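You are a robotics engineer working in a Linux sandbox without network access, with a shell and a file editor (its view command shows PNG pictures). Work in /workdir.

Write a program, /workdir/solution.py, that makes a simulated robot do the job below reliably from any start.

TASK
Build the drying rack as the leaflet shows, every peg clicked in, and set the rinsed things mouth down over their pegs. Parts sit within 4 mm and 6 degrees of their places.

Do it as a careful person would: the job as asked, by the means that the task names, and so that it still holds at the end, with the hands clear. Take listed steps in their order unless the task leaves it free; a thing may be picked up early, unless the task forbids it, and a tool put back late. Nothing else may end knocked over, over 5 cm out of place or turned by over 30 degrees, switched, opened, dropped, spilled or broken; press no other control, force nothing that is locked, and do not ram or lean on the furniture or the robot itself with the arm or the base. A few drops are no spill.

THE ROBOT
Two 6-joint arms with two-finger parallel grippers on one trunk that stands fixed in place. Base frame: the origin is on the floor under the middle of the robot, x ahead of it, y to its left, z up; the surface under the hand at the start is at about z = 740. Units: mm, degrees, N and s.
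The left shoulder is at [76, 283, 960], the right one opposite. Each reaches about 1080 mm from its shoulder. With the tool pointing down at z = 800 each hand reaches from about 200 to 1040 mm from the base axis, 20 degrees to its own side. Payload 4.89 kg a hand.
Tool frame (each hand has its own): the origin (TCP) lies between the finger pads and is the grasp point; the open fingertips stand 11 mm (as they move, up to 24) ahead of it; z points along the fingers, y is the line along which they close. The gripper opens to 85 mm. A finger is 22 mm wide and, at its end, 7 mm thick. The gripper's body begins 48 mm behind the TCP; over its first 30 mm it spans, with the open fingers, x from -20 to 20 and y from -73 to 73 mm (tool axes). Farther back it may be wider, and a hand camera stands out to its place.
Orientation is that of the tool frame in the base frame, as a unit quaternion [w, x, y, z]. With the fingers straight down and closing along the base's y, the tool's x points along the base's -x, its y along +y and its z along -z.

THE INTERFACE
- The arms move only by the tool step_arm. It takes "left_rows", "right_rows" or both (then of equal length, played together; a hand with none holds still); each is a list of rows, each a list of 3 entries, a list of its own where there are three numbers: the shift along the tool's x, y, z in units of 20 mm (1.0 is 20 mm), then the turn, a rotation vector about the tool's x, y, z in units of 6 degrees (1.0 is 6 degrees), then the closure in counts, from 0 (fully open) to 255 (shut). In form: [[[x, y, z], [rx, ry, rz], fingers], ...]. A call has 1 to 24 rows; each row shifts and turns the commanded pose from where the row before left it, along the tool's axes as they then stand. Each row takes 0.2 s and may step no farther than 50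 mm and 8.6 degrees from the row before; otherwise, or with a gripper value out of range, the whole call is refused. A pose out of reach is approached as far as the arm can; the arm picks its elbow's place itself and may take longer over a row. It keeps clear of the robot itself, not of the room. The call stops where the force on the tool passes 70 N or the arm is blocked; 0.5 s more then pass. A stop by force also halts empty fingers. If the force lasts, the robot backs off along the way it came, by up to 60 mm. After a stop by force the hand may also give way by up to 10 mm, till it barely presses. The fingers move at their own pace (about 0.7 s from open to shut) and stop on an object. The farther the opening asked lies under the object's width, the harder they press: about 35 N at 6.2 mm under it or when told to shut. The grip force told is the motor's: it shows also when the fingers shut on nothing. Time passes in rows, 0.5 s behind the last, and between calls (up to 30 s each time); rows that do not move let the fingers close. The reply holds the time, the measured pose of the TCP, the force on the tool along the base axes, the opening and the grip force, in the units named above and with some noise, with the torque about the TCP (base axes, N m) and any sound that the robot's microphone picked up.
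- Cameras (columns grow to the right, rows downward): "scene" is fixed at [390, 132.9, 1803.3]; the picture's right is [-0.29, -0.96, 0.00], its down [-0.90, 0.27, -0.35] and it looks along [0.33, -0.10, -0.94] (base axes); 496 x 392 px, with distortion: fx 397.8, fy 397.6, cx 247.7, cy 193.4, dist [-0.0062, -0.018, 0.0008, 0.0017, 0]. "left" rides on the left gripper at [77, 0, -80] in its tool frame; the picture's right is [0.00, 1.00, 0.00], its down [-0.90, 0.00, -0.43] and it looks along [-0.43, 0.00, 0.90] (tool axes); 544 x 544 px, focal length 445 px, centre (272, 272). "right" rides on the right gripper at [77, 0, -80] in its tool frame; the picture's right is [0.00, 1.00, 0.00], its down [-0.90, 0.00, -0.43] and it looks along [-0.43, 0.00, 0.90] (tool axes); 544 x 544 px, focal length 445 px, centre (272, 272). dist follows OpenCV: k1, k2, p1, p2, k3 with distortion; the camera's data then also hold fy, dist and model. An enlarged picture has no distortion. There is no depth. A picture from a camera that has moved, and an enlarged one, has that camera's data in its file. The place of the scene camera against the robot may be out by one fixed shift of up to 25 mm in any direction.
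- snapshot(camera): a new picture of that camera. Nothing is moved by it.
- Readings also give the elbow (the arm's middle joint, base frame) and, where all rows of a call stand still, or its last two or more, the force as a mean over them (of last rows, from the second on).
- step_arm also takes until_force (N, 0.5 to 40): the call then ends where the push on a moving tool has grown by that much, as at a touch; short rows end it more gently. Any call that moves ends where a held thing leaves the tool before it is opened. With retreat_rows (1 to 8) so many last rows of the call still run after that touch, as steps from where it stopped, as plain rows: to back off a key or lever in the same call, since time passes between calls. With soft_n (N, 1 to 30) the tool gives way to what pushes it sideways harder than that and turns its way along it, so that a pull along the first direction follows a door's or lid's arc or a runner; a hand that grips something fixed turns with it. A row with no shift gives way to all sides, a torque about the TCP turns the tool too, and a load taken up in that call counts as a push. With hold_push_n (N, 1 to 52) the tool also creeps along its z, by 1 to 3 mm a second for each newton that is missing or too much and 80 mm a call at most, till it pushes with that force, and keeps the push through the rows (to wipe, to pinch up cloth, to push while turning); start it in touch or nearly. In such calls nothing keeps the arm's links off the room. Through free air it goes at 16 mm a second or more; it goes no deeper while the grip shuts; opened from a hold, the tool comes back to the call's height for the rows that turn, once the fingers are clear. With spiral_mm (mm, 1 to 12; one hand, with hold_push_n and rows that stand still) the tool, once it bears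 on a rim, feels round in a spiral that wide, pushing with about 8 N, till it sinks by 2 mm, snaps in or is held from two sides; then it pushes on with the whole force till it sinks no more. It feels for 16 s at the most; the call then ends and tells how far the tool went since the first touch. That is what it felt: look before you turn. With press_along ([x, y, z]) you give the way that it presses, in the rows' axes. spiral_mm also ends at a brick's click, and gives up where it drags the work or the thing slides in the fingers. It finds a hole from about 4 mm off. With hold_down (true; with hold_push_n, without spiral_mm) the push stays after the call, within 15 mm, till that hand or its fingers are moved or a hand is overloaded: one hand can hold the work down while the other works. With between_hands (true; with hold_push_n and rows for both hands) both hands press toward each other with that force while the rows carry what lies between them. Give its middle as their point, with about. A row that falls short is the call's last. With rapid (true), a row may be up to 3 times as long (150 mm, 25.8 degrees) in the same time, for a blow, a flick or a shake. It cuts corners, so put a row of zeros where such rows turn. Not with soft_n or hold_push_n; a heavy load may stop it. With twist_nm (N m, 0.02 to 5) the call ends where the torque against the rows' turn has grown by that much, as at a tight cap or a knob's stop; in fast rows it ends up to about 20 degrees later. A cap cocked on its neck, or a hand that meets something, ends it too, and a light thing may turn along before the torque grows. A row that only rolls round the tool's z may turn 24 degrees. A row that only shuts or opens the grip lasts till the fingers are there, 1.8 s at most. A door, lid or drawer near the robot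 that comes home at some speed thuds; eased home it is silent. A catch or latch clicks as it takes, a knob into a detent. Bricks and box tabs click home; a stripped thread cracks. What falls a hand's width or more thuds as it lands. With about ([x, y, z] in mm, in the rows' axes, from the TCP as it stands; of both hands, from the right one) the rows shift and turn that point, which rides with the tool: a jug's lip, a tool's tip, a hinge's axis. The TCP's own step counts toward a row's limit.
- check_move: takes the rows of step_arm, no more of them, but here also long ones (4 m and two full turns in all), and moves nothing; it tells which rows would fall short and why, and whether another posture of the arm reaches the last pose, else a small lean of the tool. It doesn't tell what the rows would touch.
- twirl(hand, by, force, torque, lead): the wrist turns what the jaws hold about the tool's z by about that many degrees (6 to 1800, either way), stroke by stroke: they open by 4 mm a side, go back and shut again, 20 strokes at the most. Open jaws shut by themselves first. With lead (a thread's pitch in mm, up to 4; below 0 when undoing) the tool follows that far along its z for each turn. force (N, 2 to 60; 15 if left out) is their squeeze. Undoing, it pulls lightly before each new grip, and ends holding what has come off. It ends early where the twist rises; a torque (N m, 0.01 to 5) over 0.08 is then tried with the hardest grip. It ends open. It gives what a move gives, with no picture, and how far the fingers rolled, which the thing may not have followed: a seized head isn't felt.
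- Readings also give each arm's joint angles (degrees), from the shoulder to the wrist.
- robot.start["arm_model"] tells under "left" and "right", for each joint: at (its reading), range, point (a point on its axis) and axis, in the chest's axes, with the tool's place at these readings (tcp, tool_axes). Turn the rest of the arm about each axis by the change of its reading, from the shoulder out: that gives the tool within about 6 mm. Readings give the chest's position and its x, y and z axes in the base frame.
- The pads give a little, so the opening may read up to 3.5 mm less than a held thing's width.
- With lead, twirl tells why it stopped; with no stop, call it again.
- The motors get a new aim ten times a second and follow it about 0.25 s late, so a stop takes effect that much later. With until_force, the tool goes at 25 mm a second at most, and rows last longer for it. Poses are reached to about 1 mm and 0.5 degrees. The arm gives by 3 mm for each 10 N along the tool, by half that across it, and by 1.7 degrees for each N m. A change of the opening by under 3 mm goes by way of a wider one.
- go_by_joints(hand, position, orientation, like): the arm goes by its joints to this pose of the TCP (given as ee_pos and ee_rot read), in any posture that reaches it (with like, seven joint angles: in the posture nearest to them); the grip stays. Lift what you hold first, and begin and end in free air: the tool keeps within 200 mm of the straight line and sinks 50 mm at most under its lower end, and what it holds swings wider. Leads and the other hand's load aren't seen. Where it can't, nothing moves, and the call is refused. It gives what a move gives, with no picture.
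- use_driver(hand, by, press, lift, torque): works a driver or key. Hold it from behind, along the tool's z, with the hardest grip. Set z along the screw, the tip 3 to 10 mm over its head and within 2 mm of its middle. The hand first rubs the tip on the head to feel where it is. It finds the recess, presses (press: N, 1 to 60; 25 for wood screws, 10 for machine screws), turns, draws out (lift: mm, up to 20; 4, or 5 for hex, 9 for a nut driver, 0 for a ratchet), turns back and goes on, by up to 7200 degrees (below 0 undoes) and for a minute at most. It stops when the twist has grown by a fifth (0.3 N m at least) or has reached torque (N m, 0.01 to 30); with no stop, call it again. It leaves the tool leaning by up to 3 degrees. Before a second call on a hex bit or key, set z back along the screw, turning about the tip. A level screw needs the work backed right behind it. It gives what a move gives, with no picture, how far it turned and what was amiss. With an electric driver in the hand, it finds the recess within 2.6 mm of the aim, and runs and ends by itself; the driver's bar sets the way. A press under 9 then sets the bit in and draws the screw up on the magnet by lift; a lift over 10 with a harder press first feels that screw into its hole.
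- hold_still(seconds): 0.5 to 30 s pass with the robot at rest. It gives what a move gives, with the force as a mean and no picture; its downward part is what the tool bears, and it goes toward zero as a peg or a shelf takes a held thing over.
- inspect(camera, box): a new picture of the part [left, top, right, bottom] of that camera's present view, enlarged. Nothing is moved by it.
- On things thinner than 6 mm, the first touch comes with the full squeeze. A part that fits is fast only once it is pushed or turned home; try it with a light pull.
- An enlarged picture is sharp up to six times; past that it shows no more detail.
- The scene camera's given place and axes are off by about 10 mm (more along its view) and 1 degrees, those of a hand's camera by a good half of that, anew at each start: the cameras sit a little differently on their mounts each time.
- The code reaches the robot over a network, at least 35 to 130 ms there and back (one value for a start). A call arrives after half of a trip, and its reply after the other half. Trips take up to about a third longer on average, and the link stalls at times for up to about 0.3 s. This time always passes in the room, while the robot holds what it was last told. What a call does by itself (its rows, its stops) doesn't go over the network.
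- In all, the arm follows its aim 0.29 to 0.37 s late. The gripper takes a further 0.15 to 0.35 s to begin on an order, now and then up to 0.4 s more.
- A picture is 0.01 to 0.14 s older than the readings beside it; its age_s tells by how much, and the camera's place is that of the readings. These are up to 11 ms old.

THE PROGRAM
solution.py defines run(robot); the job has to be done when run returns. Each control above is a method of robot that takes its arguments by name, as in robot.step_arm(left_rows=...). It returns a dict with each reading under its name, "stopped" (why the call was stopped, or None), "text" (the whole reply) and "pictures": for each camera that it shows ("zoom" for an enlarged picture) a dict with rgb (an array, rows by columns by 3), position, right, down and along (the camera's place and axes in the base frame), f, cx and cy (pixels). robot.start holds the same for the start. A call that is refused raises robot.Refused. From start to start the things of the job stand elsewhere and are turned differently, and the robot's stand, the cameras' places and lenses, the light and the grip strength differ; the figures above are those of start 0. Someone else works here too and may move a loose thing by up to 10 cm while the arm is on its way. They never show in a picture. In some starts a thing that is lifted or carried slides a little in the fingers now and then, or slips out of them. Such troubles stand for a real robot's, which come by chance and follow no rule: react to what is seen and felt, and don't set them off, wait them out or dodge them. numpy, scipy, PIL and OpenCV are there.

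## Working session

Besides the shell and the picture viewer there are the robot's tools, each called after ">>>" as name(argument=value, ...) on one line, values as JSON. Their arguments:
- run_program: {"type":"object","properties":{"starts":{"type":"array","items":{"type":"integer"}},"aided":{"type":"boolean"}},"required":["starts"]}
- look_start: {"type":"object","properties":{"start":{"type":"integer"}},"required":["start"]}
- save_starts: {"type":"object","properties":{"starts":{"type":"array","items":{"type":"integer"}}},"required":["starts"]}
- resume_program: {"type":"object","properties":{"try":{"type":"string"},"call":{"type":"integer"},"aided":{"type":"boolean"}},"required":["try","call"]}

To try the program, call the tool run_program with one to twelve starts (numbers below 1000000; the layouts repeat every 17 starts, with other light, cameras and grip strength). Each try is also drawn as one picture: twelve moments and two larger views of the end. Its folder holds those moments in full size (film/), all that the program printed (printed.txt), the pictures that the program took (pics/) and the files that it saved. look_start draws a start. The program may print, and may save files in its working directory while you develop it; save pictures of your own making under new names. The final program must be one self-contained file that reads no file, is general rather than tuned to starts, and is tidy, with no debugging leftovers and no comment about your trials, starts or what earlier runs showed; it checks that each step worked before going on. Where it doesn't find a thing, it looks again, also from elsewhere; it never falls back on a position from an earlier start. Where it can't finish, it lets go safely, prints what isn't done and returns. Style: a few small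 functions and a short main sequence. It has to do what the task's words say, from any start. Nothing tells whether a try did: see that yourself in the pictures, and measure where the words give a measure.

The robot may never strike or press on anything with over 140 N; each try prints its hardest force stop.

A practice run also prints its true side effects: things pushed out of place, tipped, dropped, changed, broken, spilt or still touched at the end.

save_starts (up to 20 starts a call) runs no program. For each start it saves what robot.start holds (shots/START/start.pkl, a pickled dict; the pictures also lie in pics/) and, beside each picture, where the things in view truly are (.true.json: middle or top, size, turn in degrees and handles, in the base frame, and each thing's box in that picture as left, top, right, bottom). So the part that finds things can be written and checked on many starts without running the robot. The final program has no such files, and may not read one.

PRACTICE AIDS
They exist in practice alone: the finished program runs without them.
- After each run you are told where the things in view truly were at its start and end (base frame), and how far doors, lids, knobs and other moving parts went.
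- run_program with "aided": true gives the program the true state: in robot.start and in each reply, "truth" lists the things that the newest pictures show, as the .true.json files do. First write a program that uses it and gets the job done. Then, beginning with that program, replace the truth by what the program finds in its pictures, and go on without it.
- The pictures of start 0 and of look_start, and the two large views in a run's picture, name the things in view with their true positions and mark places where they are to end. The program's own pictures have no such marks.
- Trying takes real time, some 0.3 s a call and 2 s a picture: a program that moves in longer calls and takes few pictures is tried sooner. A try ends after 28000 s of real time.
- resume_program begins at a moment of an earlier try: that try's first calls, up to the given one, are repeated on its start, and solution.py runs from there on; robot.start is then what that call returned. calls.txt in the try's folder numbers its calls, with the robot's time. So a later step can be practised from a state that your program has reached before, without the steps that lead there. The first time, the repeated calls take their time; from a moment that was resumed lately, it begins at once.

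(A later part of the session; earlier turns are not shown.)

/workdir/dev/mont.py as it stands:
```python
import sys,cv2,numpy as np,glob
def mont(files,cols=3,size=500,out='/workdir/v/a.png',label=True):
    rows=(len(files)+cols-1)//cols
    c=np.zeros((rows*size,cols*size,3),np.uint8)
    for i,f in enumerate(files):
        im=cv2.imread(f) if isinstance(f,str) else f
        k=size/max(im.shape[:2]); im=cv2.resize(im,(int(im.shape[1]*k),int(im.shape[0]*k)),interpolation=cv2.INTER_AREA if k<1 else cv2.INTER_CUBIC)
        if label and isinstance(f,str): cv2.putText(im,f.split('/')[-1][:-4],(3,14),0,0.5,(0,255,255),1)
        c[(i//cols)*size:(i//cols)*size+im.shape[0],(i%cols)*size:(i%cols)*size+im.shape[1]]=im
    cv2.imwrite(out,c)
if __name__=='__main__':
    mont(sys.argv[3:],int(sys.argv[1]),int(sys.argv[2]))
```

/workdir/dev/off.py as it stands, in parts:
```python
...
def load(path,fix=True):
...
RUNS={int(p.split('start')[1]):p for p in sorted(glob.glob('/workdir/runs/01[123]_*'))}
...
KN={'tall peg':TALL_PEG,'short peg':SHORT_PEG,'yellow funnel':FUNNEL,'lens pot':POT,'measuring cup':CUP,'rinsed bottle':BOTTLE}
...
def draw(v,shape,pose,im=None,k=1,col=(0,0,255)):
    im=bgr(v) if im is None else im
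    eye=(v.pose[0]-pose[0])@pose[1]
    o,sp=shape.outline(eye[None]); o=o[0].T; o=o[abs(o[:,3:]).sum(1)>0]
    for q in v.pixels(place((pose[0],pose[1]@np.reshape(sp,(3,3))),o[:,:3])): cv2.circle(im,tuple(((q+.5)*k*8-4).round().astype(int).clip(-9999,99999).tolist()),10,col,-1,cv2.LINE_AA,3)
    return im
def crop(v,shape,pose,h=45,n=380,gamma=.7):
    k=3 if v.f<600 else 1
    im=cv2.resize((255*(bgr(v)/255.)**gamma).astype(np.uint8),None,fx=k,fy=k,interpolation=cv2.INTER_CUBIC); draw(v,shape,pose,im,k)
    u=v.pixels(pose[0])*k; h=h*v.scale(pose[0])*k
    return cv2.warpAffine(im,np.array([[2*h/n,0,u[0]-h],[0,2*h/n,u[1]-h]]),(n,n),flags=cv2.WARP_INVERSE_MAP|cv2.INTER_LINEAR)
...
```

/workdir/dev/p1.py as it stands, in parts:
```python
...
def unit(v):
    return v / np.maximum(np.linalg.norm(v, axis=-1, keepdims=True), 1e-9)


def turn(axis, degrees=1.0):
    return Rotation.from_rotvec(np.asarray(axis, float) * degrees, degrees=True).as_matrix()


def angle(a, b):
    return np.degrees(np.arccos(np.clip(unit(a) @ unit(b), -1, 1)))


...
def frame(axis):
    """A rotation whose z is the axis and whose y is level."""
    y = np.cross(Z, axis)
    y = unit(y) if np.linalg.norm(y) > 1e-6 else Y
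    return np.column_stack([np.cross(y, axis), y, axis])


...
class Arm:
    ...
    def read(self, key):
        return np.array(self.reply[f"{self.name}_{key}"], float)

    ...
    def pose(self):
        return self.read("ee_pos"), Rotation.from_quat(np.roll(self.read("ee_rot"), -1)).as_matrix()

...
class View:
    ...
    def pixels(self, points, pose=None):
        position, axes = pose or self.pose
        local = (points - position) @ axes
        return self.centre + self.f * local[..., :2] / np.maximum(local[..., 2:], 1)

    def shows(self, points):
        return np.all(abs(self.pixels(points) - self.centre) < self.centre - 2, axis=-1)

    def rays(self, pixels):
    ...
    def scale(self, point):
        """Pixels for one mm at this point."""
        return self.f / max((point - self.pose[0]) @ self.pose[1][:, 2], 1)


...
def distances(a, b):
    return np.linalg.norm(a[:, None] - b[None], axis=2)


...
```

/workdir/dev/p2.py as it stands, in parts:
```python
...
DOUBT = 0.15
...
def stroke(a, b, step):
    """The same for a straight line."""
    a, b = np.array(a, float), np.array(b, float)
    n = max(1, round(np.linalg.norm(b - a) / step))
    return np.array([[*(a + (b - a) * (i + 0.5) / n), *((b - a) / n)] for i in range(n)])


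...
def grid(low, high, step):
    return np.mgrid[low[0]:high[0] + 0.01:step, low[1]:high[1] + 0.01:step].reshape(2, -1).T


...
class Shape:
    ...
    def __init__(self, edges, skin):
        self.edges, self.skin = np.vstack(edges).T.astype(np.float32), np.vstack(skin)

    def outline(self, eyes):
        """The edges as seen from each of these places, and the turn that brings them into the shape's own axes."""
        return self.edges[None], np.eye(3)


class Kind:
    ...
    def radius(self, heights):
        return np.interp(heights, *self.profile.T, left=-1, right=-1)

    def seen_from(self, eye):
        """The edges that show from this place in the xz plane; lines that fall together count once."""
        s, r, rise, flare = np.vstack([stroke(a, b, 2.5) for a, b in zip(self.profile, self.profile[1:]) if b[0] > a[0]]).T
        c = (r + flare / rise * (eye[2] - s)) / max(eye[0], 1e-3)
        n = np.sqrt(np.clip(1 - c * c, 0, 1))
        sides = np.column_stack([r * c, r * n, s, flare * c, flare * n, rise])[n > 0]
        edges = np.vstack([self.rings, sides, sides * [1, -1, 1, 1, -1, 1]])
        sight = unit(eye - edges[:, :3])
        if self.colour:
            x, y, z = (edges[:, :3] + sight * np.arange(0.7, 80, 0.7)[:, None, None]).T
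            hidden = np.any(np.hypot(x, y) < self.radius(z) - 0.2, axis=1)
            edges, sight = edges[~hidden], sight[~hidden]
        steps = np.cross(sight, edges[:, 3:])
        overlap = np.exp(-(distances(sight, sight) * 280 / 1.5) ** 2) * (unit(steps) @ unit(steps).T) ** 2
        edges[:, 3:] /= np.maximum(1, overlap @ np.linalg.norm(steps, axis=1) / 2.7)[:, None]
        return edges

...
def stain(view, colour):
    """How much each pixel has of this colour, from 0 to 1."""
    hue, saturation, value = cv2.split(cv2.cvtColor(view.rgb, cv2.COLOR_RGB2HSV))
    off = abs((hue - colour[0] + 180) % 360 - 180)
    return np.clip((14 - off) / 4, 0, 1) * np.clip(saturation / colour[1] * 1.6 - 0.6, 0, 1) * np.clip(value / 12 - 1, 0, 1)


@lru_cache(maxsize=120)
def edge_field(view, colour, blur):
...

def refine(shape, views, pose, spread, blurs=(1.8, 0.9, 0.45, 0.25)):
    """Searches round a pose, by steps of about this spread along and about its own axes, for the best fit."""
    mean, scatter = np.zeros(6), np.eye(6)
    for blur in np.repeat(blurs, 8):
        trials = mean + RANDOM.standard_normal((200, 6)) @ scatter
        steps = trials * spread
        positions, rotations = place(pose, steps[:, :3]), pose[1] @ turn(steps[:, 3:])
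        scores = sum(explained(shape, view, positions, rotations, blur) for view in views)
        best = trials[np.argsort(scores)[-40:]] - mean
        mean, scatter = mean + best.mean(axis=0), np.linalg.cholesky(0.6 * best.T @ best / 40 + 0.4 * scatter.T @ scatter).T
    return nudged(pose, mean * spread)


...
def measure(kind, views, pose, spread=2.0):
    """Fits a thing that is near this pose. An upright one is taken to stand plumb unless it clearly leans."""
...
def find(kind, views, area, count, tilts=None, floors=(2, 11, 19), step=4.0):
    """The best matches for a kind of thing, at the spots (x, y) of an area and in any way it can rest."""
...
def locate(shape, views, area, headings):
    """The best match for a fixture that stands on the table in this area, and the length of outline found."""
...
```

```bash
cd /workdir
cat > /tmp/a.py <<'E'
exec(open('/workdir/dev/off.py').read())
cv2.setNumThreads(1)
# close views: attitude search
for s in map(int,sys.argv[1:]):
    st,V=load(RUNS[s]); C=[v for v in V if isinstance(v.tag,tuple)]
    for a,b in zip(C[::2],C[1::2]):
        t=a.tag[1]; k=KN[t['name']]; c=np.array(t['centre'])
        F=sorted(find(k,[a,b],grid(c-9+1.3,c+9+1.3,3),1,step=3),key=lambda f:-f.quality)
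        print(s,k.name,t['tilt'],' | '.join(f"{f.quality:.2f} d{np.linalg.norm(f.pose[0]-c):.1f} t{angle(f.axis,Z if k.tilts[0]==0 else -Z):.0f}" for f in F[:4]),flush=True)
E
(python /tmp/a.py 17 18 19 20 21 22 23 25 > /tmp/o1 & python /tmp/a.py 26 27 28 29 30 31 32 33 > /tmp/o2; wait); cat /tmp/o1 /tmp/o2 | sort -k2,3 -s
```

```text
17 bottle 0 
18 bottle 0 
19 bottle 0 
20 bottle 0 
21 bottle 0 
22 bottle 0 
23 bottle 0 
25 bottle 0 
26 bottle 0 
27 bottle 0 
28 bottle 0 
29 bottle 0 
31 bottle 0 
32 bottle 0 
33 bottle 0 
30 bottle 90 
17 cup 0 
18 cup 0 
19 cup 0 
20 cup 0 
21 cup 0 
22 cup 0 
23 cup 0 
25 cup 0 
26 cup 0 
27 cup 0 
28 cup 0 
29 cup 0 
30 cup 0 
31 cup 0 
32 cup 0 
33 cup 0 
20 short peg 57 
22 short peg 95 
26 short peg 95 
27 short peg 95 
30 short peg 95 
31 short peg 95 
31 short peg 95 
32 short peg 95 
33 short peg 95 
18 tall peg 69 
18 tall peg 96 
19 tall peg 96 
23 tall peg 96 
25 tall peg 96 
26 tall peg 90 
28 tall peg 96 
28 tall peg 96 
30 tall peg 90 
31 tall peg 96 
```

```bash
cd /workdir; python - <<'E'
s=open('dev/p1.py').read()
s=s.replace('''        return np.all(abs(self.pixels(points) - self.centre) < self.centre - 2, axis=-1)
''','''        pixels = self.pixels(points)
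        return np.all((pixels > 2) & (pixels < np.array(self.gray.shape[::-1]) - 3), axis=-1)
''')
open('dev/p1.py','w').write(s)
E
python - <<'E'
exec(open('/workdir/dev/off.py').read())
st,V=load(RUNS[18]); C=[v for v in V if isinstance(v.tag,tuple)]
for v in C[:2]: print(v.f,v.centre,v.gray.shape,v.pixels(np.array(v.tag[1]['centre'])))
E
(python /tmp/a.py 17 18 19 20 21 22 23 25 > /tmp/o1 & python /tmp/a.py 26 27 28 29 30 31 32 33 > /tmp/o2; wait); cat /tmp/o1 /tmp/o2 | sort -k2,3 -s
```

```text
1247.7 [549.1 310.8] (544, 544) [271.4  270.17]
1247.7 [  2.3 322. ] (544, 544) [273.04 276.67]
17 bottle 0 1.58 d1.9 t0 | 0.41 d0.6 t180 | 0.05 d7.4 t96
18 bottle 0 2.06 d2.4 t0 | 0.74 d0.7 t180 | 0.25 d7.9 t75
19 bottle 0 1.56 d1.3 t0 | 0.46 d1.1 t180 | 0.09 d12.1 t100
20 bottle 0 1.84 d1.5 t0 | 0.73 d1.0 t180 | 0.04 d21.7 t100
21 bottle 0 1.66 d1.8 t0 | 0.42 d3.5 t162 | 0.06 d20.6 t92
22 bottle 0 1.26 d1.3 t0 | 0.44 d1.6 t180 | 0.01 d9.1 t95
23 bottle 0 1.54 d1.9 t0 | 0.52 d1.3 t180 | 0.50 d7.2 t85
25 bottle 0 1.88 d2.0 t0 | 0.67 d1.1 t180 | -0.01 d9.6 t98
26 bottle 0 1.91 d0.7 t0 | 0.75 d1.0 t180 | 0.05 d6.7 t97
27 bottle 0 1.65 d0.8 t0 | 0.60 d0.9 t180 | -0.02 d5.4 t88
28 bottle 0 1.91 d0.9 t0 | 0.64 d0.6 t180 | 0.59 d10.2 t69
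29 bottle 0 1.72 d3.1 t0 | 0.61 d1.7 t180 | 0.00 d8.0 t97
31 bottle 0 1.94 d2.0 t0 | 0.77 d1.3 t180 | 0.10 d7.8 t90
32 bottle 0 2.00 d1.9 t0 | 0.80 d1.4 t180 | 0.38 d30.0 t85
33 bottle 0 2.03 d1.5 t0 | 0.79 d1.4 t180 | 0.10 d6.6 t95
30 bottle 90 0.92 d2.8 t81 | 0.77 d5.0 t103 | 0.22 d14.2 t102
17 cup 0 1.15 d2.4 t0 | 0.64 d0.7 t166 | 0.63 d1.1 t166 | 0.31 d17.9 t64
18 cup 0 1.56 d1.1 t0 | 0.65 d17.8 t74 | 0.57 d3.3 t163 | 0.57 d3.3 t163
19 cup 0 1.07 d1.4 t0 | 0.59 d30.9 t143 | 0.43 d18.1 t37 | 0.39 d16.9 t144
20 cup 0 1.35 d1.1 t0 | 0.59 d9.0 t83 | 0.59 d7.1 t100 | 0.57 d23.7 t89
21 cup 0 1.21 d1.2 t0 | 0.60 d3.3 t164 | 0.59 d2.5 t165 | 0.36 d9.3 t81
22 cup 0 1.02 d1.2 t0 | 0.57 d2.3 t164 | 0.29 d3.5 t56 | 0.17 d17.0 t66
23 cup 0 1.32 d1.1 t0 | 0.48 d4.3 t165 | 0.33 d8.7 t81 | 0.31 d19.3 t63
25 cup 0 1.12 d2.0 t0 | 0.74 d28.9 t136 | 0.51 d25.3 t64 | 0.46 d16.5 t70
26 cup 0 1.26 d0.9 t0 | 0.59 d1.5 t166 | 0.31 d11.3 t67 | 0.31 d21.9 t80
27 cup 0 1.33 d1.3 t0 | 1.33 d1.3 t0 | 1.33 d1.3 t0 | 0.56 d3.4 t164
28 cup 0 1.24 d1.0 t0 | 0.59 d8.6 t161 | 0.58 d6.1 t165 | 0.53 d12.5 t78
29 cup 0 1.03 d2.1 t0 | 0.59 d2.3 t166 | 0.30 d18.0 t56 | 0.28 d10.4 t75
30 cup 0 1.53 d1.1 t0 | 0.61 d13.9 t163 | 0.45 d24.7 t131 | 0.31 d12.5 t75
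31 cup 0 1.51 d1.3 t0 | 0.62 d7.5 t161 | 0.58 d13.8 t89 | 0.56 d4.4 t89
32 cup 0 1.27 d2.5 t0 | 0.71 d2.1 t166 | 0.71 d2.1 t166 | 0.39 d3.8 t62
33 cup 0 1.24 d0.9 t0 | 0.63 d6.3 t163 | 0.63 d5.2 t165 | 0.31 d11.3 t77
20 short peg 57 0.38 d1.2 t48 | 0.38 d1.2 t48 | 0.38 d1.2 t48 | 0.15 d7.5 t20
22 short peg 95 0.18 d8.2 t16 | 0.10 d8.4 t119 | 0.09 d6.5 t59 | 0.09 d13.9 t86
26 short peg 95 0.09 d8.9 t16 | 0.07 d7.4 t122 | 0.06 d8.3 t52 | 0.06 d16.4 t88
27 short peg 95 0.12 d8.1 t82 | 0.11 d8.2 t81 | 0.10 d10.6 t32 | 0.09 d9.9 t13
30 short peg 95 0.49 d0.3 t93 | 0.10 d14.6 t32 | 0.10 d14.6 t32 | 0.06 d6.9 t50
31 short peg 95 0.52 d1.8 t93 | 0.14 d13.4 t47 | 0.09 d12.9 t115 | 0.07 d9.5 t109
31 short peg 95 0.32 d2.0 t97 | 0.17 d7.0 t23 | 0.14 d8.3 t35 | 0.09 d6.1 t54
32 short peg 95 0.17 d12.4 t10 | 0.16 d7.0 t40 | 0.14 d14.2 t108 | 0.10 d6.7 t119
33 short peg 95 0.50 d1.1 t93 | 0.11 d13.5 t31 | 0.11 d13.7 t32 | 0.08 d7.8 t53
18 tall peg 69 0.85 d0.5 t67 | 0.31 d9.7 t78 | 0.29 d12.8 t68
18 tall peg 96 1.41 d1.5 t95 | 0.63 d7.0 t84 | 0.19 d8.4 t78
19 tall peg 96 1.16 d0.3 t96 | 1.16 d0.4 t96 | 0.66 d9.0 t81
23 tall peg 96 1.14 d1.0 t95 | 0.28 d8.4 t88 | 0.26 d10.5 t83
25 tall peg 96 1.16 d3.4 t95 | 0.41 d13.3 t78 | 0.05 d23.9 t72
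26 tall peg 90 0.65 d5.6 t90 | 0.47 d3.2 t90 | 0.38 d11.6 t78 | 0.34 d9.0 t78
28 tall peg 96 0.97 d0.2 t95 | 0.43 d8.1 t75 | 0.04 d8.1 t43
28 tall peg 96 1.04 d0.8 t95 | 0.42 d6.7 t83 | 0.08 d19.2 t44 | -0.06 d12.4 t62
30 tall peg 90 1.02 d0.8 t90 | 1.02 d0.8 t90 | 0.37 d8.7 t77 | 0.29 d9.4 t85
31 tall peg 96 1.06 d1.5 t95 | 0.58 d8.0 t83 | 0.09 d8.9 t79
```

```bash
cd /workdir; cat > /tmp/a.py <<'E'
exec(open('/workdir/dev/off.py').read())
ims=[]
for s in (22,26,27,32,25,31):
    st,V=load(RUNS[s]); C=[v for v in V if isinstance(v.tag,tuple)]
    for a,b in zip(C[::2],C[1::2]):
        t=a.tag[1]; k=KN[t['name']]; c=np.array(t['centre'])
        if 'peg' not in k.name or (s==31 and k is TALL_PEG): continue
        best=max((measure(k,[a,b],(c,frame(turn(Z,h)@turn(Y,t['tilt'])@Z))) for h in range(0,360,45)),key=lambda f:f.quality)
        print(s,k.name,f'{best.quality:.2f}',best.pose[0]-c,angle(best.axis,Z))
        ims+=[crop(v,k,best.pose,h=k.length*.7) for v in (a,b)]
mont(ims,4,380)
E
python /tmp/a.py
```

```text
22 short peg 0.42 [-0.43 -0.91 -0.7 ] 95.29984775014415
26 tall peg 0.48 [-1.47  0.98  2.91] 88.14073268000737
26 short peg 0.25 [-0.84 -0.75  1.1 ] 94.60322025053817
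27 short peg 0.11 [-6.61 -8.87 -4.93] 135.7004144179342
32 short peg 0.44 [ 0.73 -0.07 -0.34] 93.3755957186002
25 tall peg 1.16 [ 2.35 -1.01 -2.28] 95.22796844795882
31 short peg 0.53 [ 1.69 -0.58  0.24] 92.8790945664843
31 short peg 0.30 [ 1.19 -0.63 -0.11] 93.39997859428402
```

View /workdir/v/a.png

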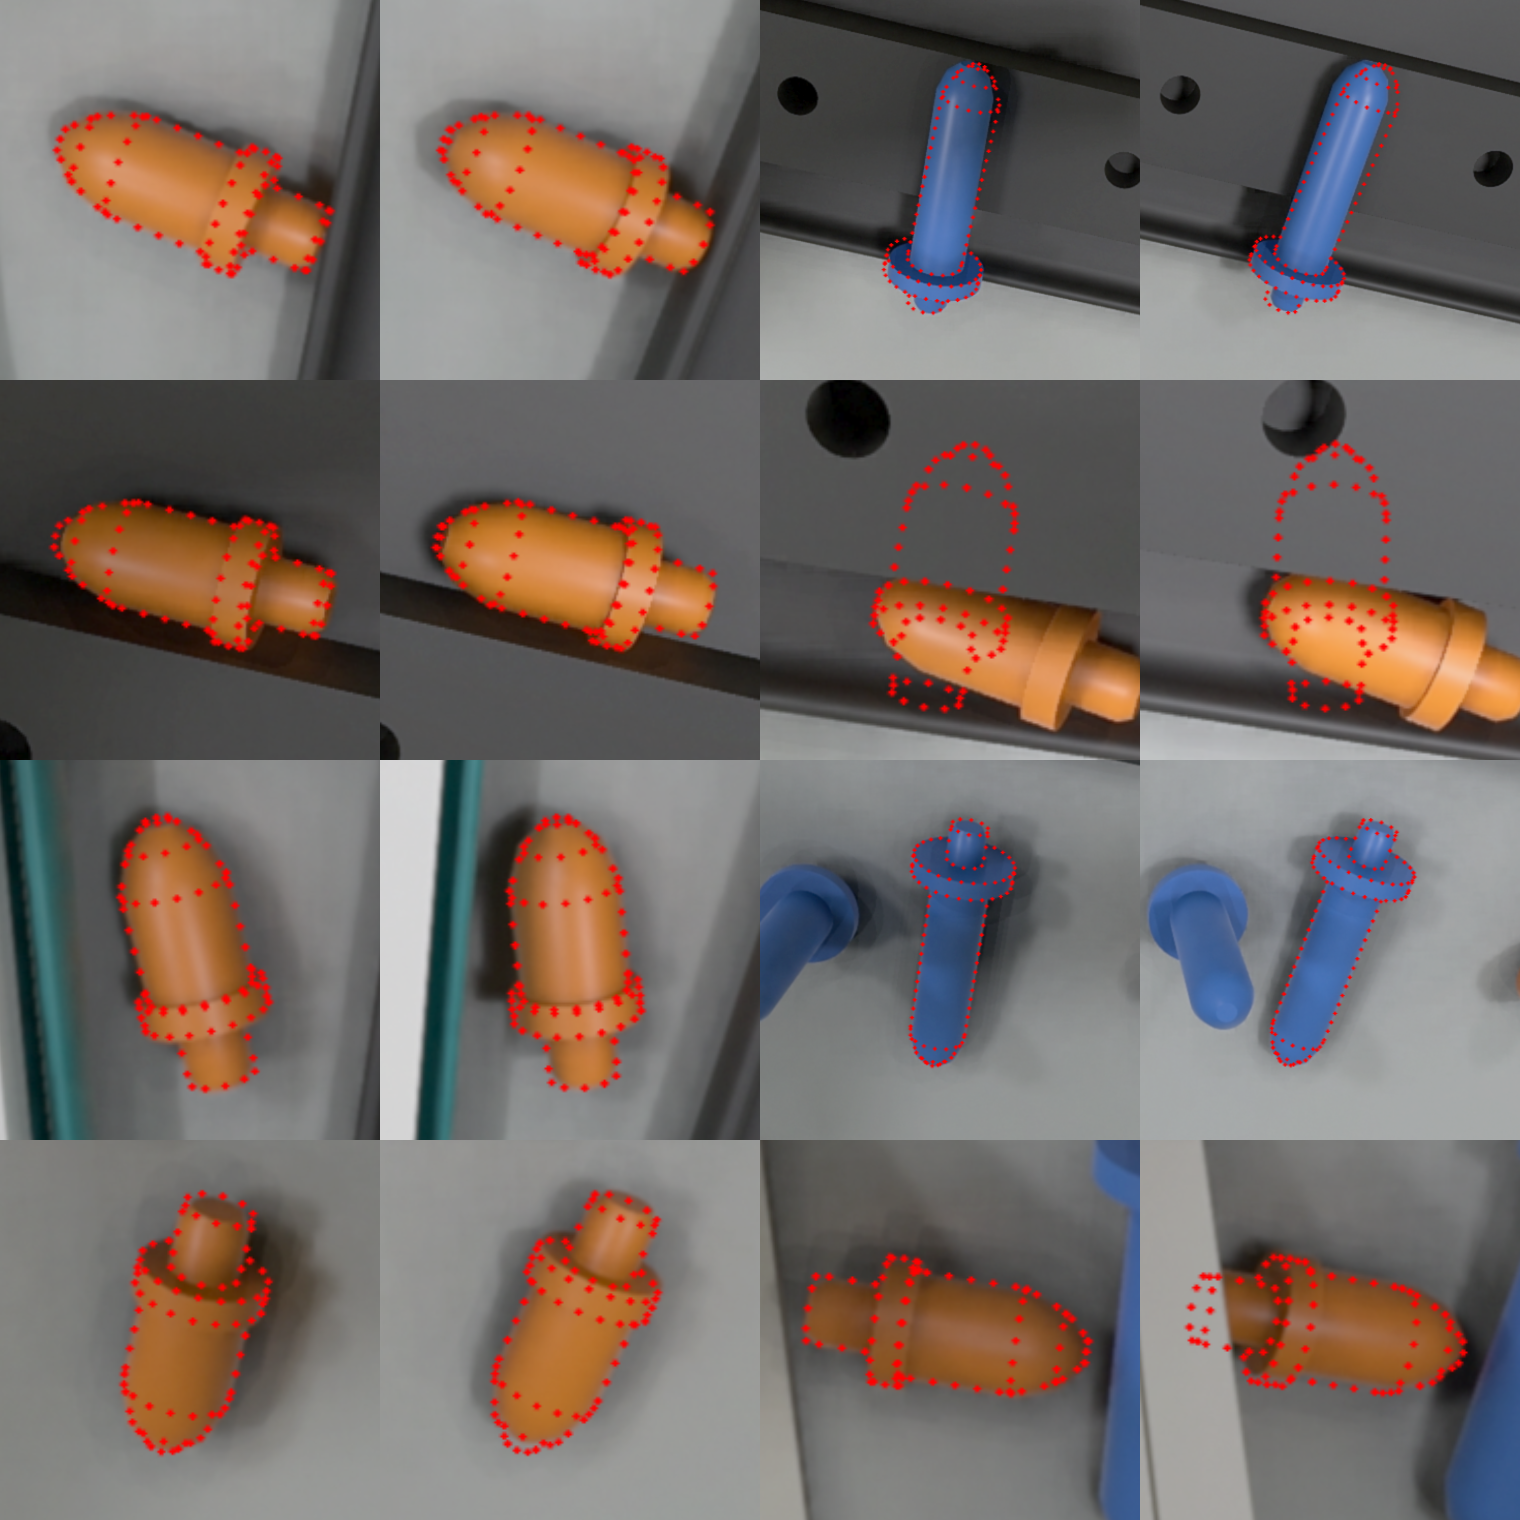

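```bash
cd /workdir; python - <<'E'
s=open('dev/p2.py').read()
s=s.replace('''        self.edges, self.skin = np.vstack(edges).T.astype(np.float32), np.vstack(skin)
''','''        self.edges, self.skin = np.pad(np.vstack(edges), ((0, 0), (0, 1))).T.astype(np.float32), np.vstack(skin)
''')
a=s.index('    def seen_from'); b=s.index('    def outline(self, eyes):\n        tilts')
s=s[:a]+'''    def blocks(self, points, sight, reach):
        """Whether the lines of sight through these points meet the thing within this range."""
        x, y, z = (points + sight * np.arange(*reach, 0.7)[:, None, None]).T
        return np.any(np.hypot(x, y) < self.radius(z) - 0.2, axis=1)

    def seen_from(self, eye):
        """The edges that show from this place in the xz plane, each with its side against the background, if any."""
        s, r, rise, flare = np.vstack([stroke(a, b, 2.5) for a, b in zip(self.profile, self.profile[1:]) if b[0] > a[0]]).T
        c = (r + flare / rise * (eye[2] - s)) / max(eye[0], 1e-3)
        n = np.sqrt(np.clip(1 - c * c, 0, 1))
        sides = np.column_stack([r * c, r * n, s, flare * c, flare * n, rise])[n > 0]
        edges = np.vstack([self.rings, sides, sides * [1, -1, 1, 1, -1, 1]])
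        if self.colour:
            edges = edges[~self.blocks(edges[:, :3], unit(eye - edges[:, :3]), (0.7, 70))]
        points, sight = edges[:, :3], unit(eye - edges[:, :3])
        across = np.cross(sight, edges[:, 3:])
        left, right = (self.blocks(points + side * unit(across), sight, (-70, 70)) for side in (0.9, -0.9))
        overlap = np.exp(-(distances(sight, sight) * 280 / 1.5) ** 2) * (unit(across) @ unit(across).T) ** 2
        steps = edges[:, 3:] / np.maximum(1, overlap @ np.linalg.norm(across, axis=1) / 2.7)[:, None]
        return np.column_stack([points, steps, 1.0 * left - right])

'''+s[b:]
a=s.index('@lru_cache(maxsize=120)'); b=s.index('def refine')
s=s[:a]+'''@lru_cache(maxsize=100)
def edge_field(view, colour, blur):
    """For each pixel, the strength and doubled direction of the edge near it, then the slope of the colour's patch."""
    if blur > 1:
        return cv2.GaussianBlur(edge_field(view, colour, 1), (0, 0), (blur ** 2 - 1) ** 0.5) * blur ** 0.8
    if colour:
        patch = cv2.GaussianBlur(stain(view, colour), (0, 0), 1)
        edges = edge_field(view, None, 1) * cv2.dilate(patch, np.ones((5, 5)))[..., None]
        return np.dstack([edges * 0.5, *(2 * slope for slope in np.gradient(patch))])
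    gx, gy = (cv2.Scharr(np.sqrt(view.rgb + 8), -1, *order, scale=1 / 32) for order in ((1, 0), (0, 1)))
    energy = (gx * gx + gy * gy).sum(axis=2)
    field = np.dstack([(gy * gy - gx * gx).sum(axis=2), -2 * (gx * gy).sum(axis=2)])
    nearby = cv2.dilate(energy, np.ones((5, 5))) + 5 * np.median(energy) + 1e-4
    return cv2.GaussianBlur(field / nearby[..., None], (0, 0), 1) * 1.6


def explained(shape, view, positions, rotations, blur):
    """For each of many poses, the length of the shape's outline that lies on edges in the picture, less some of the rest."""
    outline, spin = shape.outline(np.einsum("ni,nij->nj", view.pose[0] - positions, rotations))
    axes = np.float32(view.pose[1].T @ rotations @ spin)
    x, y, depth = (axes @ outline[:, :3] + np.float32((positions - view.pose[0]) @ view.pose[1])[..., None]).transpose(1, 0, 2)
    dx, dy, dz = (axes @ outline[:, 3:6]).transpose(1, 0, 2)
    x, y = x / np.maximum(depth, 1), y / np.maximum(depth, 1)
    dx, dy = dx - x * dz, dy - y * dz
    field = edge_field(view, shape.colour, 2 ** round(np.log2(max(1, blur * view.scale(positions.mean(axis=0))))))
    found = cv2.remap(field, x * float(view.f) + float(view.centre[0]), y * float(view.f) + float(view.centre[1]), cv2.INTER_LINEAR)
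    length = np.sqrt(dx * dx + dy * dy) + 1e-6
    score = (found[..., 0] * (dx * dx - dy * dy) + found[..., 1] * 2 * dx * dy) / length - DOUBT * length
    if shape.colour:
        score += outline[:, 6] * (found[..., 3] * dy - found[..., 2] * dx)
    return score.sum(axis=1)


'''+s[b:]
open('dev/p2.py','w').write(s)
s=open('dev/off.py').read()
s=s.replace("o=o[abs(o[:,3:]).sum(1)>0]","o=o[abs(o[:,3:6]).sum(1)>0]")
open('dev/off.py','w').write(s)
E
cat > /tmp/d.py <<'E'
exec(open('/workdir/dev/off.py').read())
cv2.setNumThreads(1)
for s in map(int,sys.argv[1:]):
    st,V=load(RUNS[s]); C=[v for v in V if isinstance(v.tag,tuple)]
    for a,b in zip(C[::2],C[1::2]):
        t=a.tag[1]; k=KN[t['name']]; c=np.array(t['centre'])
        if not k.colour: continue
        F=sorted(find(k,[a,b],grid(c-9+1.3,c+9+1.3,3),1,step=3),key=lambda f:-f.quality)
        print(s,k.name,t['tilt'],(F[0].pose[0]-c).round(1),' | '.join(f"{f.quality:.2f} d{np.linalg.norm(f.pose[0]-c):.1f} t{angle(f.axis,Z if k.tilts[0]==0 else -Z):.0f}" for f in F[:3]),flush=True)
E
(python /tmp/d.py 18 19 20 22 23 25 26 > /tmp/o1 & python /tmp/d.py 27 28 30 31 32 33 > /tmp/o2; wait); cat /tmp/o1 /tmp/o2 | sort -k2,3 -s; time python -c "exec(open('/workdir/dev/off.py').read())"
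```

```text
20 short peg 57 [-1.9  0.4  1.7] 0.33 d2.6 t58 | 0.33 d2.6 t58 | 0.33 d2.6 t58
22 short peg 95 [-0.4 -1.  -0.8] 0.50 d1.4 t93 | 0.14 d9.9 t45 | 0.10 d7.6 t16
26 short peg 95 [-1.  -0.7  1.4] 0.36 d1.9 t94 | 0.09 d11.2 t60 | 0.07 d10.9 t28
27 short peg 95 [ 1.3 -1.8  0.3] 0.27 d2.3 t96 | 0.04 d12.4 t29 | 0.01 d8.4 t29
30 short peg 95 [ 0.  -0.4  0.2] 0.57 d0.4 t94 | 0.57 d0.4 t95 | 0.20 d1.0 t78
31 short peg 95 [ 1.7 -0.6  0.5] 0.54 d1.8 t93 | 0.54 d1.8 t93 | 0.16 d2.4 t77
31 short peg 95 [ 0.1 -0.3  2.3] 0.37 d2.3 t97 | 0.36 d2.4 t96 | 0.35 d2.5 t95
32 short peg 95 [ 0.4 -0.1  0.1] 0.53 d0.5 t93 | 0.53 d0.5 t93 | 0.10 d10.4 t10
33 short peg 95 [1.  0.5 0.5] 0.55 d1.2 t94 | 0.55 d1.2 t94 | 0.18 d1.0 t78
18 tall peg 69 [-0.7  0.6  0.4] 0.95 d1.0 t70 | 0.95 d1.0 t70 | 0.20 d14.2 t92
18 tall peg 96 [ 0.5 -0.5 -1.2] 1.29 d1.4 t95 | 1.29 d1.4 t95 | 0.41 d3.6 t87
19 tall peg 96 [ 0.1 -0.2 -0. ] 1.25 d0.3 t95 | 1.25 d0.3 t95 | 0.60 d9.2 t88
23 tall peg 96 [-0.7 -0.4  0.9] 1.12 d1.2 t95 | 1.12 d1.2 t95 | 0.38 d8.0 t84
25 tall peg 96 [ 2.4 -1.  -2.1] 1.17 d3.3 t95 | 0.44 d2.3 t83 | 0.23 d12.7 t58
26 tall peg 90 [-1.1  0.3  1.3] 1.07 d1.7 t90 | 1.07 d1.7 t90 | 0.46 d9.4 t89
28 tall peg 96 [ 0.1 -0.1 -0.1] 1.17 d0.2 t95 | 1.17 d0.2 t95 | 0.46 d9.8 t90
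28 tall peg 96 [ 0.4 -0.7 -0.2] 1.15 d0.8 t95 | 1.15 d0.8 t95 | 0.41 d7.2 t85
30 tall peg 90 [-0.7 -0.2  0.8] 0.94 d1.1 t90 | 0.94 d1.1 t90 | 0.39 d8.8 t88
31 tall peg 96 [ 1.1 -0.4 -0.8] 1.09 d1.4 t95 | 0.48 d9.0 t86 | 0.14 d17.2 t32
real	0m1.885s
user	0m1.845s
sys	0m0.202s
```

```bash
cd /workdir; cat dev/e3.py | head -50; for r in 007 008 009; do echo == $r; head -c 2500 runs/${r}_start0/printed.txt; done
```

```text
def run(robot):
    b=Bot(robot); h='left'
    b.move('right',[550,-400,1050],DOWN)
    b.fingers(h,150)
    R=tool(-58); f=np.array([615,349,0])+rot([0,0,1],-58)@[0,7,0]
    b.move(h,f+[0,0,900],R); b.move(h,f+[0,0,790],R,step=15); b.fine(h,f+[0,0,790],R,True)
    b.fingers(h,255); b.show(h,'grip'); print(b.things('peg deck'))
    b.move(h,f+[0,0,900],R,step=15)
    R=tool(-90)
    b.move(h,[672,-38,900],R); b.move(h,[672,-38,810],R,step=20); b.fine(h,np.array([672,-38,810]),R,True); b.snap(h); print(b.things('peg deck'))
    b.move(h,[672,-38,770],None,step=2,until_force=5); b.show(h,'set')
    b.fingers(h,150); b.move(h,[672,-38,900]); b.snap(h); print(b.things('peg deck'),b.things('drip tray'))
    for P,G,name,zg in (([684,143,744],[709,-128],'tall peg',55),([841,439,740],[709,-68],'tall peg',55),([850,300,740],[625,-118],'short peg',38)):
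        P=np.array(P,float); G=np.array(G+[759.]); R=tool(-90) if P[1]<200 else tool(0)
        b.fingers(h,170)
        b.move(h,P+[0,0,150],R); b.fine(h,P+[0,0,100],R); b.move(h,P+[0,0,zg],R,step=15); b.fine(h,P+[0,0,zg],R)
        b.fingers(h,255); b.show(h,'grip'); b.snap(h); print(b.near(name,P))
        b.move(h,P+[0,0,160],R,step=20); R=tool(-90); b.move(h,G+[0,0,150],R); b.move(h,G+[0,0,zg+6],R,step=20); b.fine(h,G+[0,0,zg+6],R,True)
        b.snap(h); print(b.near(name,G))
        for i in range(14):
            b.step(h,[[[0,0,(6 if i==0 else 1.5)/20],[0,0,0],255]]+[[[0,0,0],[0,0,0],255]]*2); l=b.last
            print('  z',l[h+'_ee_pos'],l[h+'_mean force'],[x for x in l['text'].split('\n') if not x.startswith(('left','right','chest','t:'))])
            if l[h+'_mean force'][2]>40: break
        b.snap(h); print(b.near(name,G))
        b.fingers(h,170); b.move(h,G+[0,0,150],R,step=20); b.snap(h); print(b.near(name,G))
== 007
off left [480. 140. 790.] [-1.3 -1.5 -0.3] [18.5, 22.4, 0.0, 122.6, 145.0, 90.0, 18.5]
STOP stopped in row 14 (left hand): the force on the tool changed by as much as was asked; the commanded pose now lies on the row's line, as far along as the tool got
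touch 0 t 8.8 p [479.2, 139.5, 750.8] F [-0.2, -0.6, 0.4]  M [0.02, -0.02, 0.0] gap 85.4 0.5 q [18.4, 27.7, 0.0, 123.5, 151.2, 90.0, 18.4] | stopped in row 14 (left hand): the force on the tool changed by as much as was asked; the commanded pose now lies on the row's line, as far along as the tool got ["stopped in row 14 (left hand): the force on the tool changed by as much as was asked; the commanded pose now lies on the row's line, as far along as the tool got"]
STOP stopped in row 10 (left hand): the force on the tool changed by as much as was asked; the commanded pose now lies on the row's line, as far along as the tool got
touch 100 t 13.8 p [479.4, 140.3, 760.5] F [-0.4, 0.1, 0.2]  M [0.02, 0.03, 0.0] gap 52.5 0.1 q [18.3, 26.3, 0.0, 123.4, 149.7, 90.0, 18.3] | stopped in row 10 (left hand): the force on the tool changed by as much as was asked; the commanded pose now lies on the row's line, as far along as the tool got ["stopped in row 10 (left hand): the force on the tool changed by as much as was asked; the commanded pose now lies on the row's line, as far along as the tool got"]
STOP stopped in row 8 (left hand): the force on the tool changed by as much as was asked; the commanded pose now lies on the row's line, as far along as the tool got
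touch 160 t 18.1 p [480.7, 139.6, 763.5] F [0.4, 0.0, 1.5]  M [0.02, 0.01, 0.0] gap 31.0 0.1 q [18.3, 26.0, 0.0, 123.2, 149.2, 90.0, 18.3] | stopped in row 8 (left hand): the force on the tool changed by as much as was asked; the commanded pose now lies on the row's line, as far along as the tool got ["stopped in row 8 (left hand): the force on the tool changed by as much as was asked; the commanded pose now lies on the row's line, as far along as the tool got"]
STOP stopped in row 8 (left hand): the force on the tool changed by as much as was asked; the commanded pose now lies on the row's line, as far along as the tool got
touch 220 t 22.6 p [479.4, 140.4, 764.3] F [-0.2, 0.0, 1.1]  M [0.03, -0.02, 0.04] gap 11.2 0.0 q [18.3, 25.8, 0.0, 123.4, 149.2, 90.0, 18.3] | stopped in row 8 (left hand): the force on the tool changed by as much as was asked; the commanded pose now lies on the row's line, as far along as the tool got ["stopped in row 8 (left hand): the == 008
  fine [-0.54 -1.51 -0.8 ] 0.15
  fine [ 0.96 -0.11  0.5 ] 0.36
  fine [-0.14  0.39  0.3 ] 0.15
  fine [-0.64 -0.81 -0.9 ] 0.15
  fine [-0.24  0.39  0.3 ] 0.36
grip t 14.0 p [620.8, 353.1, 790.3] F [0.7, 0.5, -0.1] [0.1, -0.14, 0.06] M [-0.02, 0.0, 0.01] gap 8.0 34.8 q [-6.9, 28.0, 0.0, 112.5, 140.5, 90.0, -65.0] | []
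[{'name': 'peg deck', 'centre': [616.0, 349.0, 765.0], 'size': [246.0, 146.0, 38.0], 'yaw': -58.0, 'tilt': 1, 'foot_top_z': [744.0, 786.0]}]
  fine [ 0.4 -2.2  0.4] 0.4
  fine [ 0.  -0.1  0.8] 0.3
  fine [ 0.1 -0.2 -0.3] 0.54
  fine [ 0.2  1.  -0.1] 0.4
  fine [ 0.1  0.1 -0.2] 0.4
[{'name': 'peg deck', 'centre': [666.0, -39.0, 785.0], 'size': [246.0, 146.0, 38.0], 'yaw': -90.0, 'tilt': 1, 'foot_top_z': [764.0, 806.0]}]
set t 30.1 p [672.2, -37.9, 788.5] F [0.2, 0.1, -1.2]  M [0.0, -0.02, 0.02] gap 8.0 34.6 q [26.6, 48.8, 0.0, 73.6, 122.8, 89.6, -63.6] | ["stopped in row 15 (left hand): the force on the tool changed by as much as was asked; the commanded pose now lies on the row's line, as far along as the tool got"]
[{'name': 'peg deck', 'centre': [666.0, -39.0, 763.0], 'size': [246.0, 146.0, 38.0], 'yaw': -90.0, 'tilt': 0, 'foot_top_z': [744.0, 782.0]}] [{'name': 'drip tray', 'centre': [665.0, -38.0, 748.0], 'size': [256.0, 156.0, 16.0], 'yaw': -90.0, 'tilt': 0, 'foot_top_z': [740.0, 756.0]}]
grip t 47.1 p [684.7, 143.7, 799.0] F [-0.3, -0.7, -0.5] [-0.15, 0.09, -0.06] M [0.02, -0.01, 0.01] gap 12.5 34.7 q [12.4, 39.0, 0.0, 90.4, 129.3, 89.6, -77.7] | []
([685.0, 143.0, 775.0], -65.0, 0, [744.0, 806.0])
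  fine [-0.6 -2.2 -1.3] 0.57
  fine [0.3 0.3 0.5] 0.3
  fine [ 0.3  0.2 -0.5] 0.3
  fine [ 0.4  0.3 -0.5] 0.49
  fine [0.2 0.4 0.8] 0.44
([709.0, -128.0, 796.0], -65.0, 1, [765.0, 827.0])
  z [708.5, -127.3, 814.4] [-0.24, 0.42, 2.34] []
  z [708.7, -127.4, 814.3] [-0.66, 0.77, 5.34] []
  z [708.7, -127.5, 814.3] [-0.31, 0.39, 5.61] []
  z [709.0, -127.8, 814.2] [-0.95, 1.0, 9.56] []
  z [709.2, -128.2, 811.7] [0.44, 0.01, 7.01] []
  z [709.1, -128.2, 811.2] [1.02, -0.12, 8.35] []
  z [709.1, -128.5, 810.4] [0.41, 0.41, 9.6] []
  z [709.1, -128.5, 807.8] [0.77, 0.1, 8.75] []
  z [709.1, -128.6, 806.7] [0.52, 0.62, 8.34] ['heard: snap']
  z [709.1, -128.6, 806.7] [0.45, 0.68, 10.74] []
  z [709.2, -128.5, 806.5] [-0.39, -0.05, 13.62] []
  z [709.3, -128.7, 806.5] [-0.67, 0.94, 15.58] []
  z [709.3, -128.7, 806.5] [-0.89, 1.6, 17.33] []
  z [709.5, -128.7, 806.4] [-2.09, 0.97, 21.1] []
([710.0, -129.0, 783.0], -63.0, 1, [752.0, 814.0])
off [ -1== 009
jm [  2.   1. 124. 125.  90.   2.] err [-1.1 -0.1 -0.1] t 187.6 p [481.9, -270.1, 919.9] F [-0.6, 0.8, 0.0]  M [-0.03, 0.04, 0.02] gap 62.6 0.1 q [2.3, 0.7, 0.0, 124.0, 124.7, 90.2, 2.3] | []
grip t 191.5 p [483.1, -270.0, 802.7] F [0.5, -0.4, -0.5] [0.02, -0.03, 0.2] M [0.0, 0.02, 0.0] gap 33.7 35.1 q [2.2, 15.0, 0.0, 131.2, 146.2, 90.0, 2.2] | []
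lifted t 194.5 p [484.5, -269.1, 980.3] F [0.0, 0.2, 0.6] [0.1, 0.04, 0.21] M [0.01, 0.01, 0.0] gap 33.7 35.1 q [2.2, -3.7, 0.0, 118.1, 114.4, 89.8, 2.1] | []
(array([ 8.6, 90. , 58.6,  0. ]), array([ 8.6 , 48.42, 62.83, 21.25, 31.4 , -0.  ]))
(array([  8.6,  90. ,  58.6, 180. ]), array([   8.6 ,   48.42,   62.83,   21.25,   31.4 , -180.  ]))
(array([-15.51, -90.  , -34.49, -90.  ]), array([ 15.51,  41.95, 121.67, 253.62,  55.51, -90.  ]))
(array([-15.51, -90.  , -34.49,  90.  ]), array([ 15.51,  41.95, 121.67, 253.62,  55.51,  90.  ]))
jm [ 7. 50. 61. 20. 33. -0.] err [-0.34 -1.55 -1.5 ] t 198.8 p [573.8, -18.4, 998.5] F [0.1, -0.7, -0.7]  M [-0.03, -0.01, -0.05] gap 33.7 35.0 q [6.9, 49.6, 0.0, 60.8, 20.4, 33.2, 0.0] | []
jm [ -3.  39. 145. 273.  37. -90.] err [-0.57  1.73  1.3 ] t 203.9 p [464.3, 115.1, 1001.3] F [0.3, 1.1, 0.0]  M [-0.02, 0.02, -0.01] gap 52.5 0.0 q [-3.6, 38.2, 0.0, 145.0, 272.8, 36.1, -90.5] | []
([559.0, -1.0, 999.0], 40.0, 90, [975.0, 1022.0]) [ 560.    0. 1000.]
in t 210.0 p [536.1, 29.3, 999.9] F [0.0, 0.4, 0.0]  M [0.0, -0.01, 0.0] gap 52.5 0.1 q [12.0, 40.6, 0.0, 127.6, 258.5, 52.0, -89.7] | []
closed t 211.9 p [535.9, 29.5, 999.4] F [-1.0, 0.4, -0.2] [-0.07, 0.25, -0.15] M [-0.02, 0.09, -0.07] gap 33.5 34.8 q [12.0, 40.5, 0.0, 127.7, 258.3, 52.0, -89.9] | []
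 t 211.9 p [574.2, -18.9, 999.1] F [1.3, -0.6, 2.6] [0.27, -0.11, 1.29] M [0.16, 0.07, 0.04] gap 33.7 35.0 q [6.9, 49.6, 0.0, 60.7, 20.2, 33.2, -0.1] | []
 t 213.3 p [574.2, -18.9, 999.1] F [0.3, 0.3, -1.6] [0.22, -0.18, 0.91] M [0.02, -0.02, -0.03] gap 62.1 0.0 q [6.9, 49.6, 0.0, 60.7, 20.2, 33.2, -0.1] | []
([560.0, -2.0, 1000.0], 40.0, 90, [976.0, 1024.0]) (array([536.1,  29.1, 999.9]), array([[ 0.77, -0.  ,  0.64],
       [ 0.64,  0.  , -0.77],
       [-0.  ,  1.  ,  0.  ]]))
jm [ -2.   4. 107. 111.  90.  -2.] err [-0.8 -1.9 -0.7] t 219.4 p [559.2, -301.9, 999.3] F [0.4, 0.0, 0.2]  M [0.01, -0.03, 0.0] gap 62.1 0.1 q [-1.8, 4.1, 0.0, 107.2, 111.2, 90.0, -1.7] | []
jm [ 27.  47.  50.  98.  90. -63.] err [-1.   0.9  1.4] t 223.7 p [708.5, -68.1, 955.4] F [-0.5, -0.2, -0.1]  M [0.0, -0.01, 0.01] gap 33.5 34.6 q [27.5, 47.2, 0.0
```

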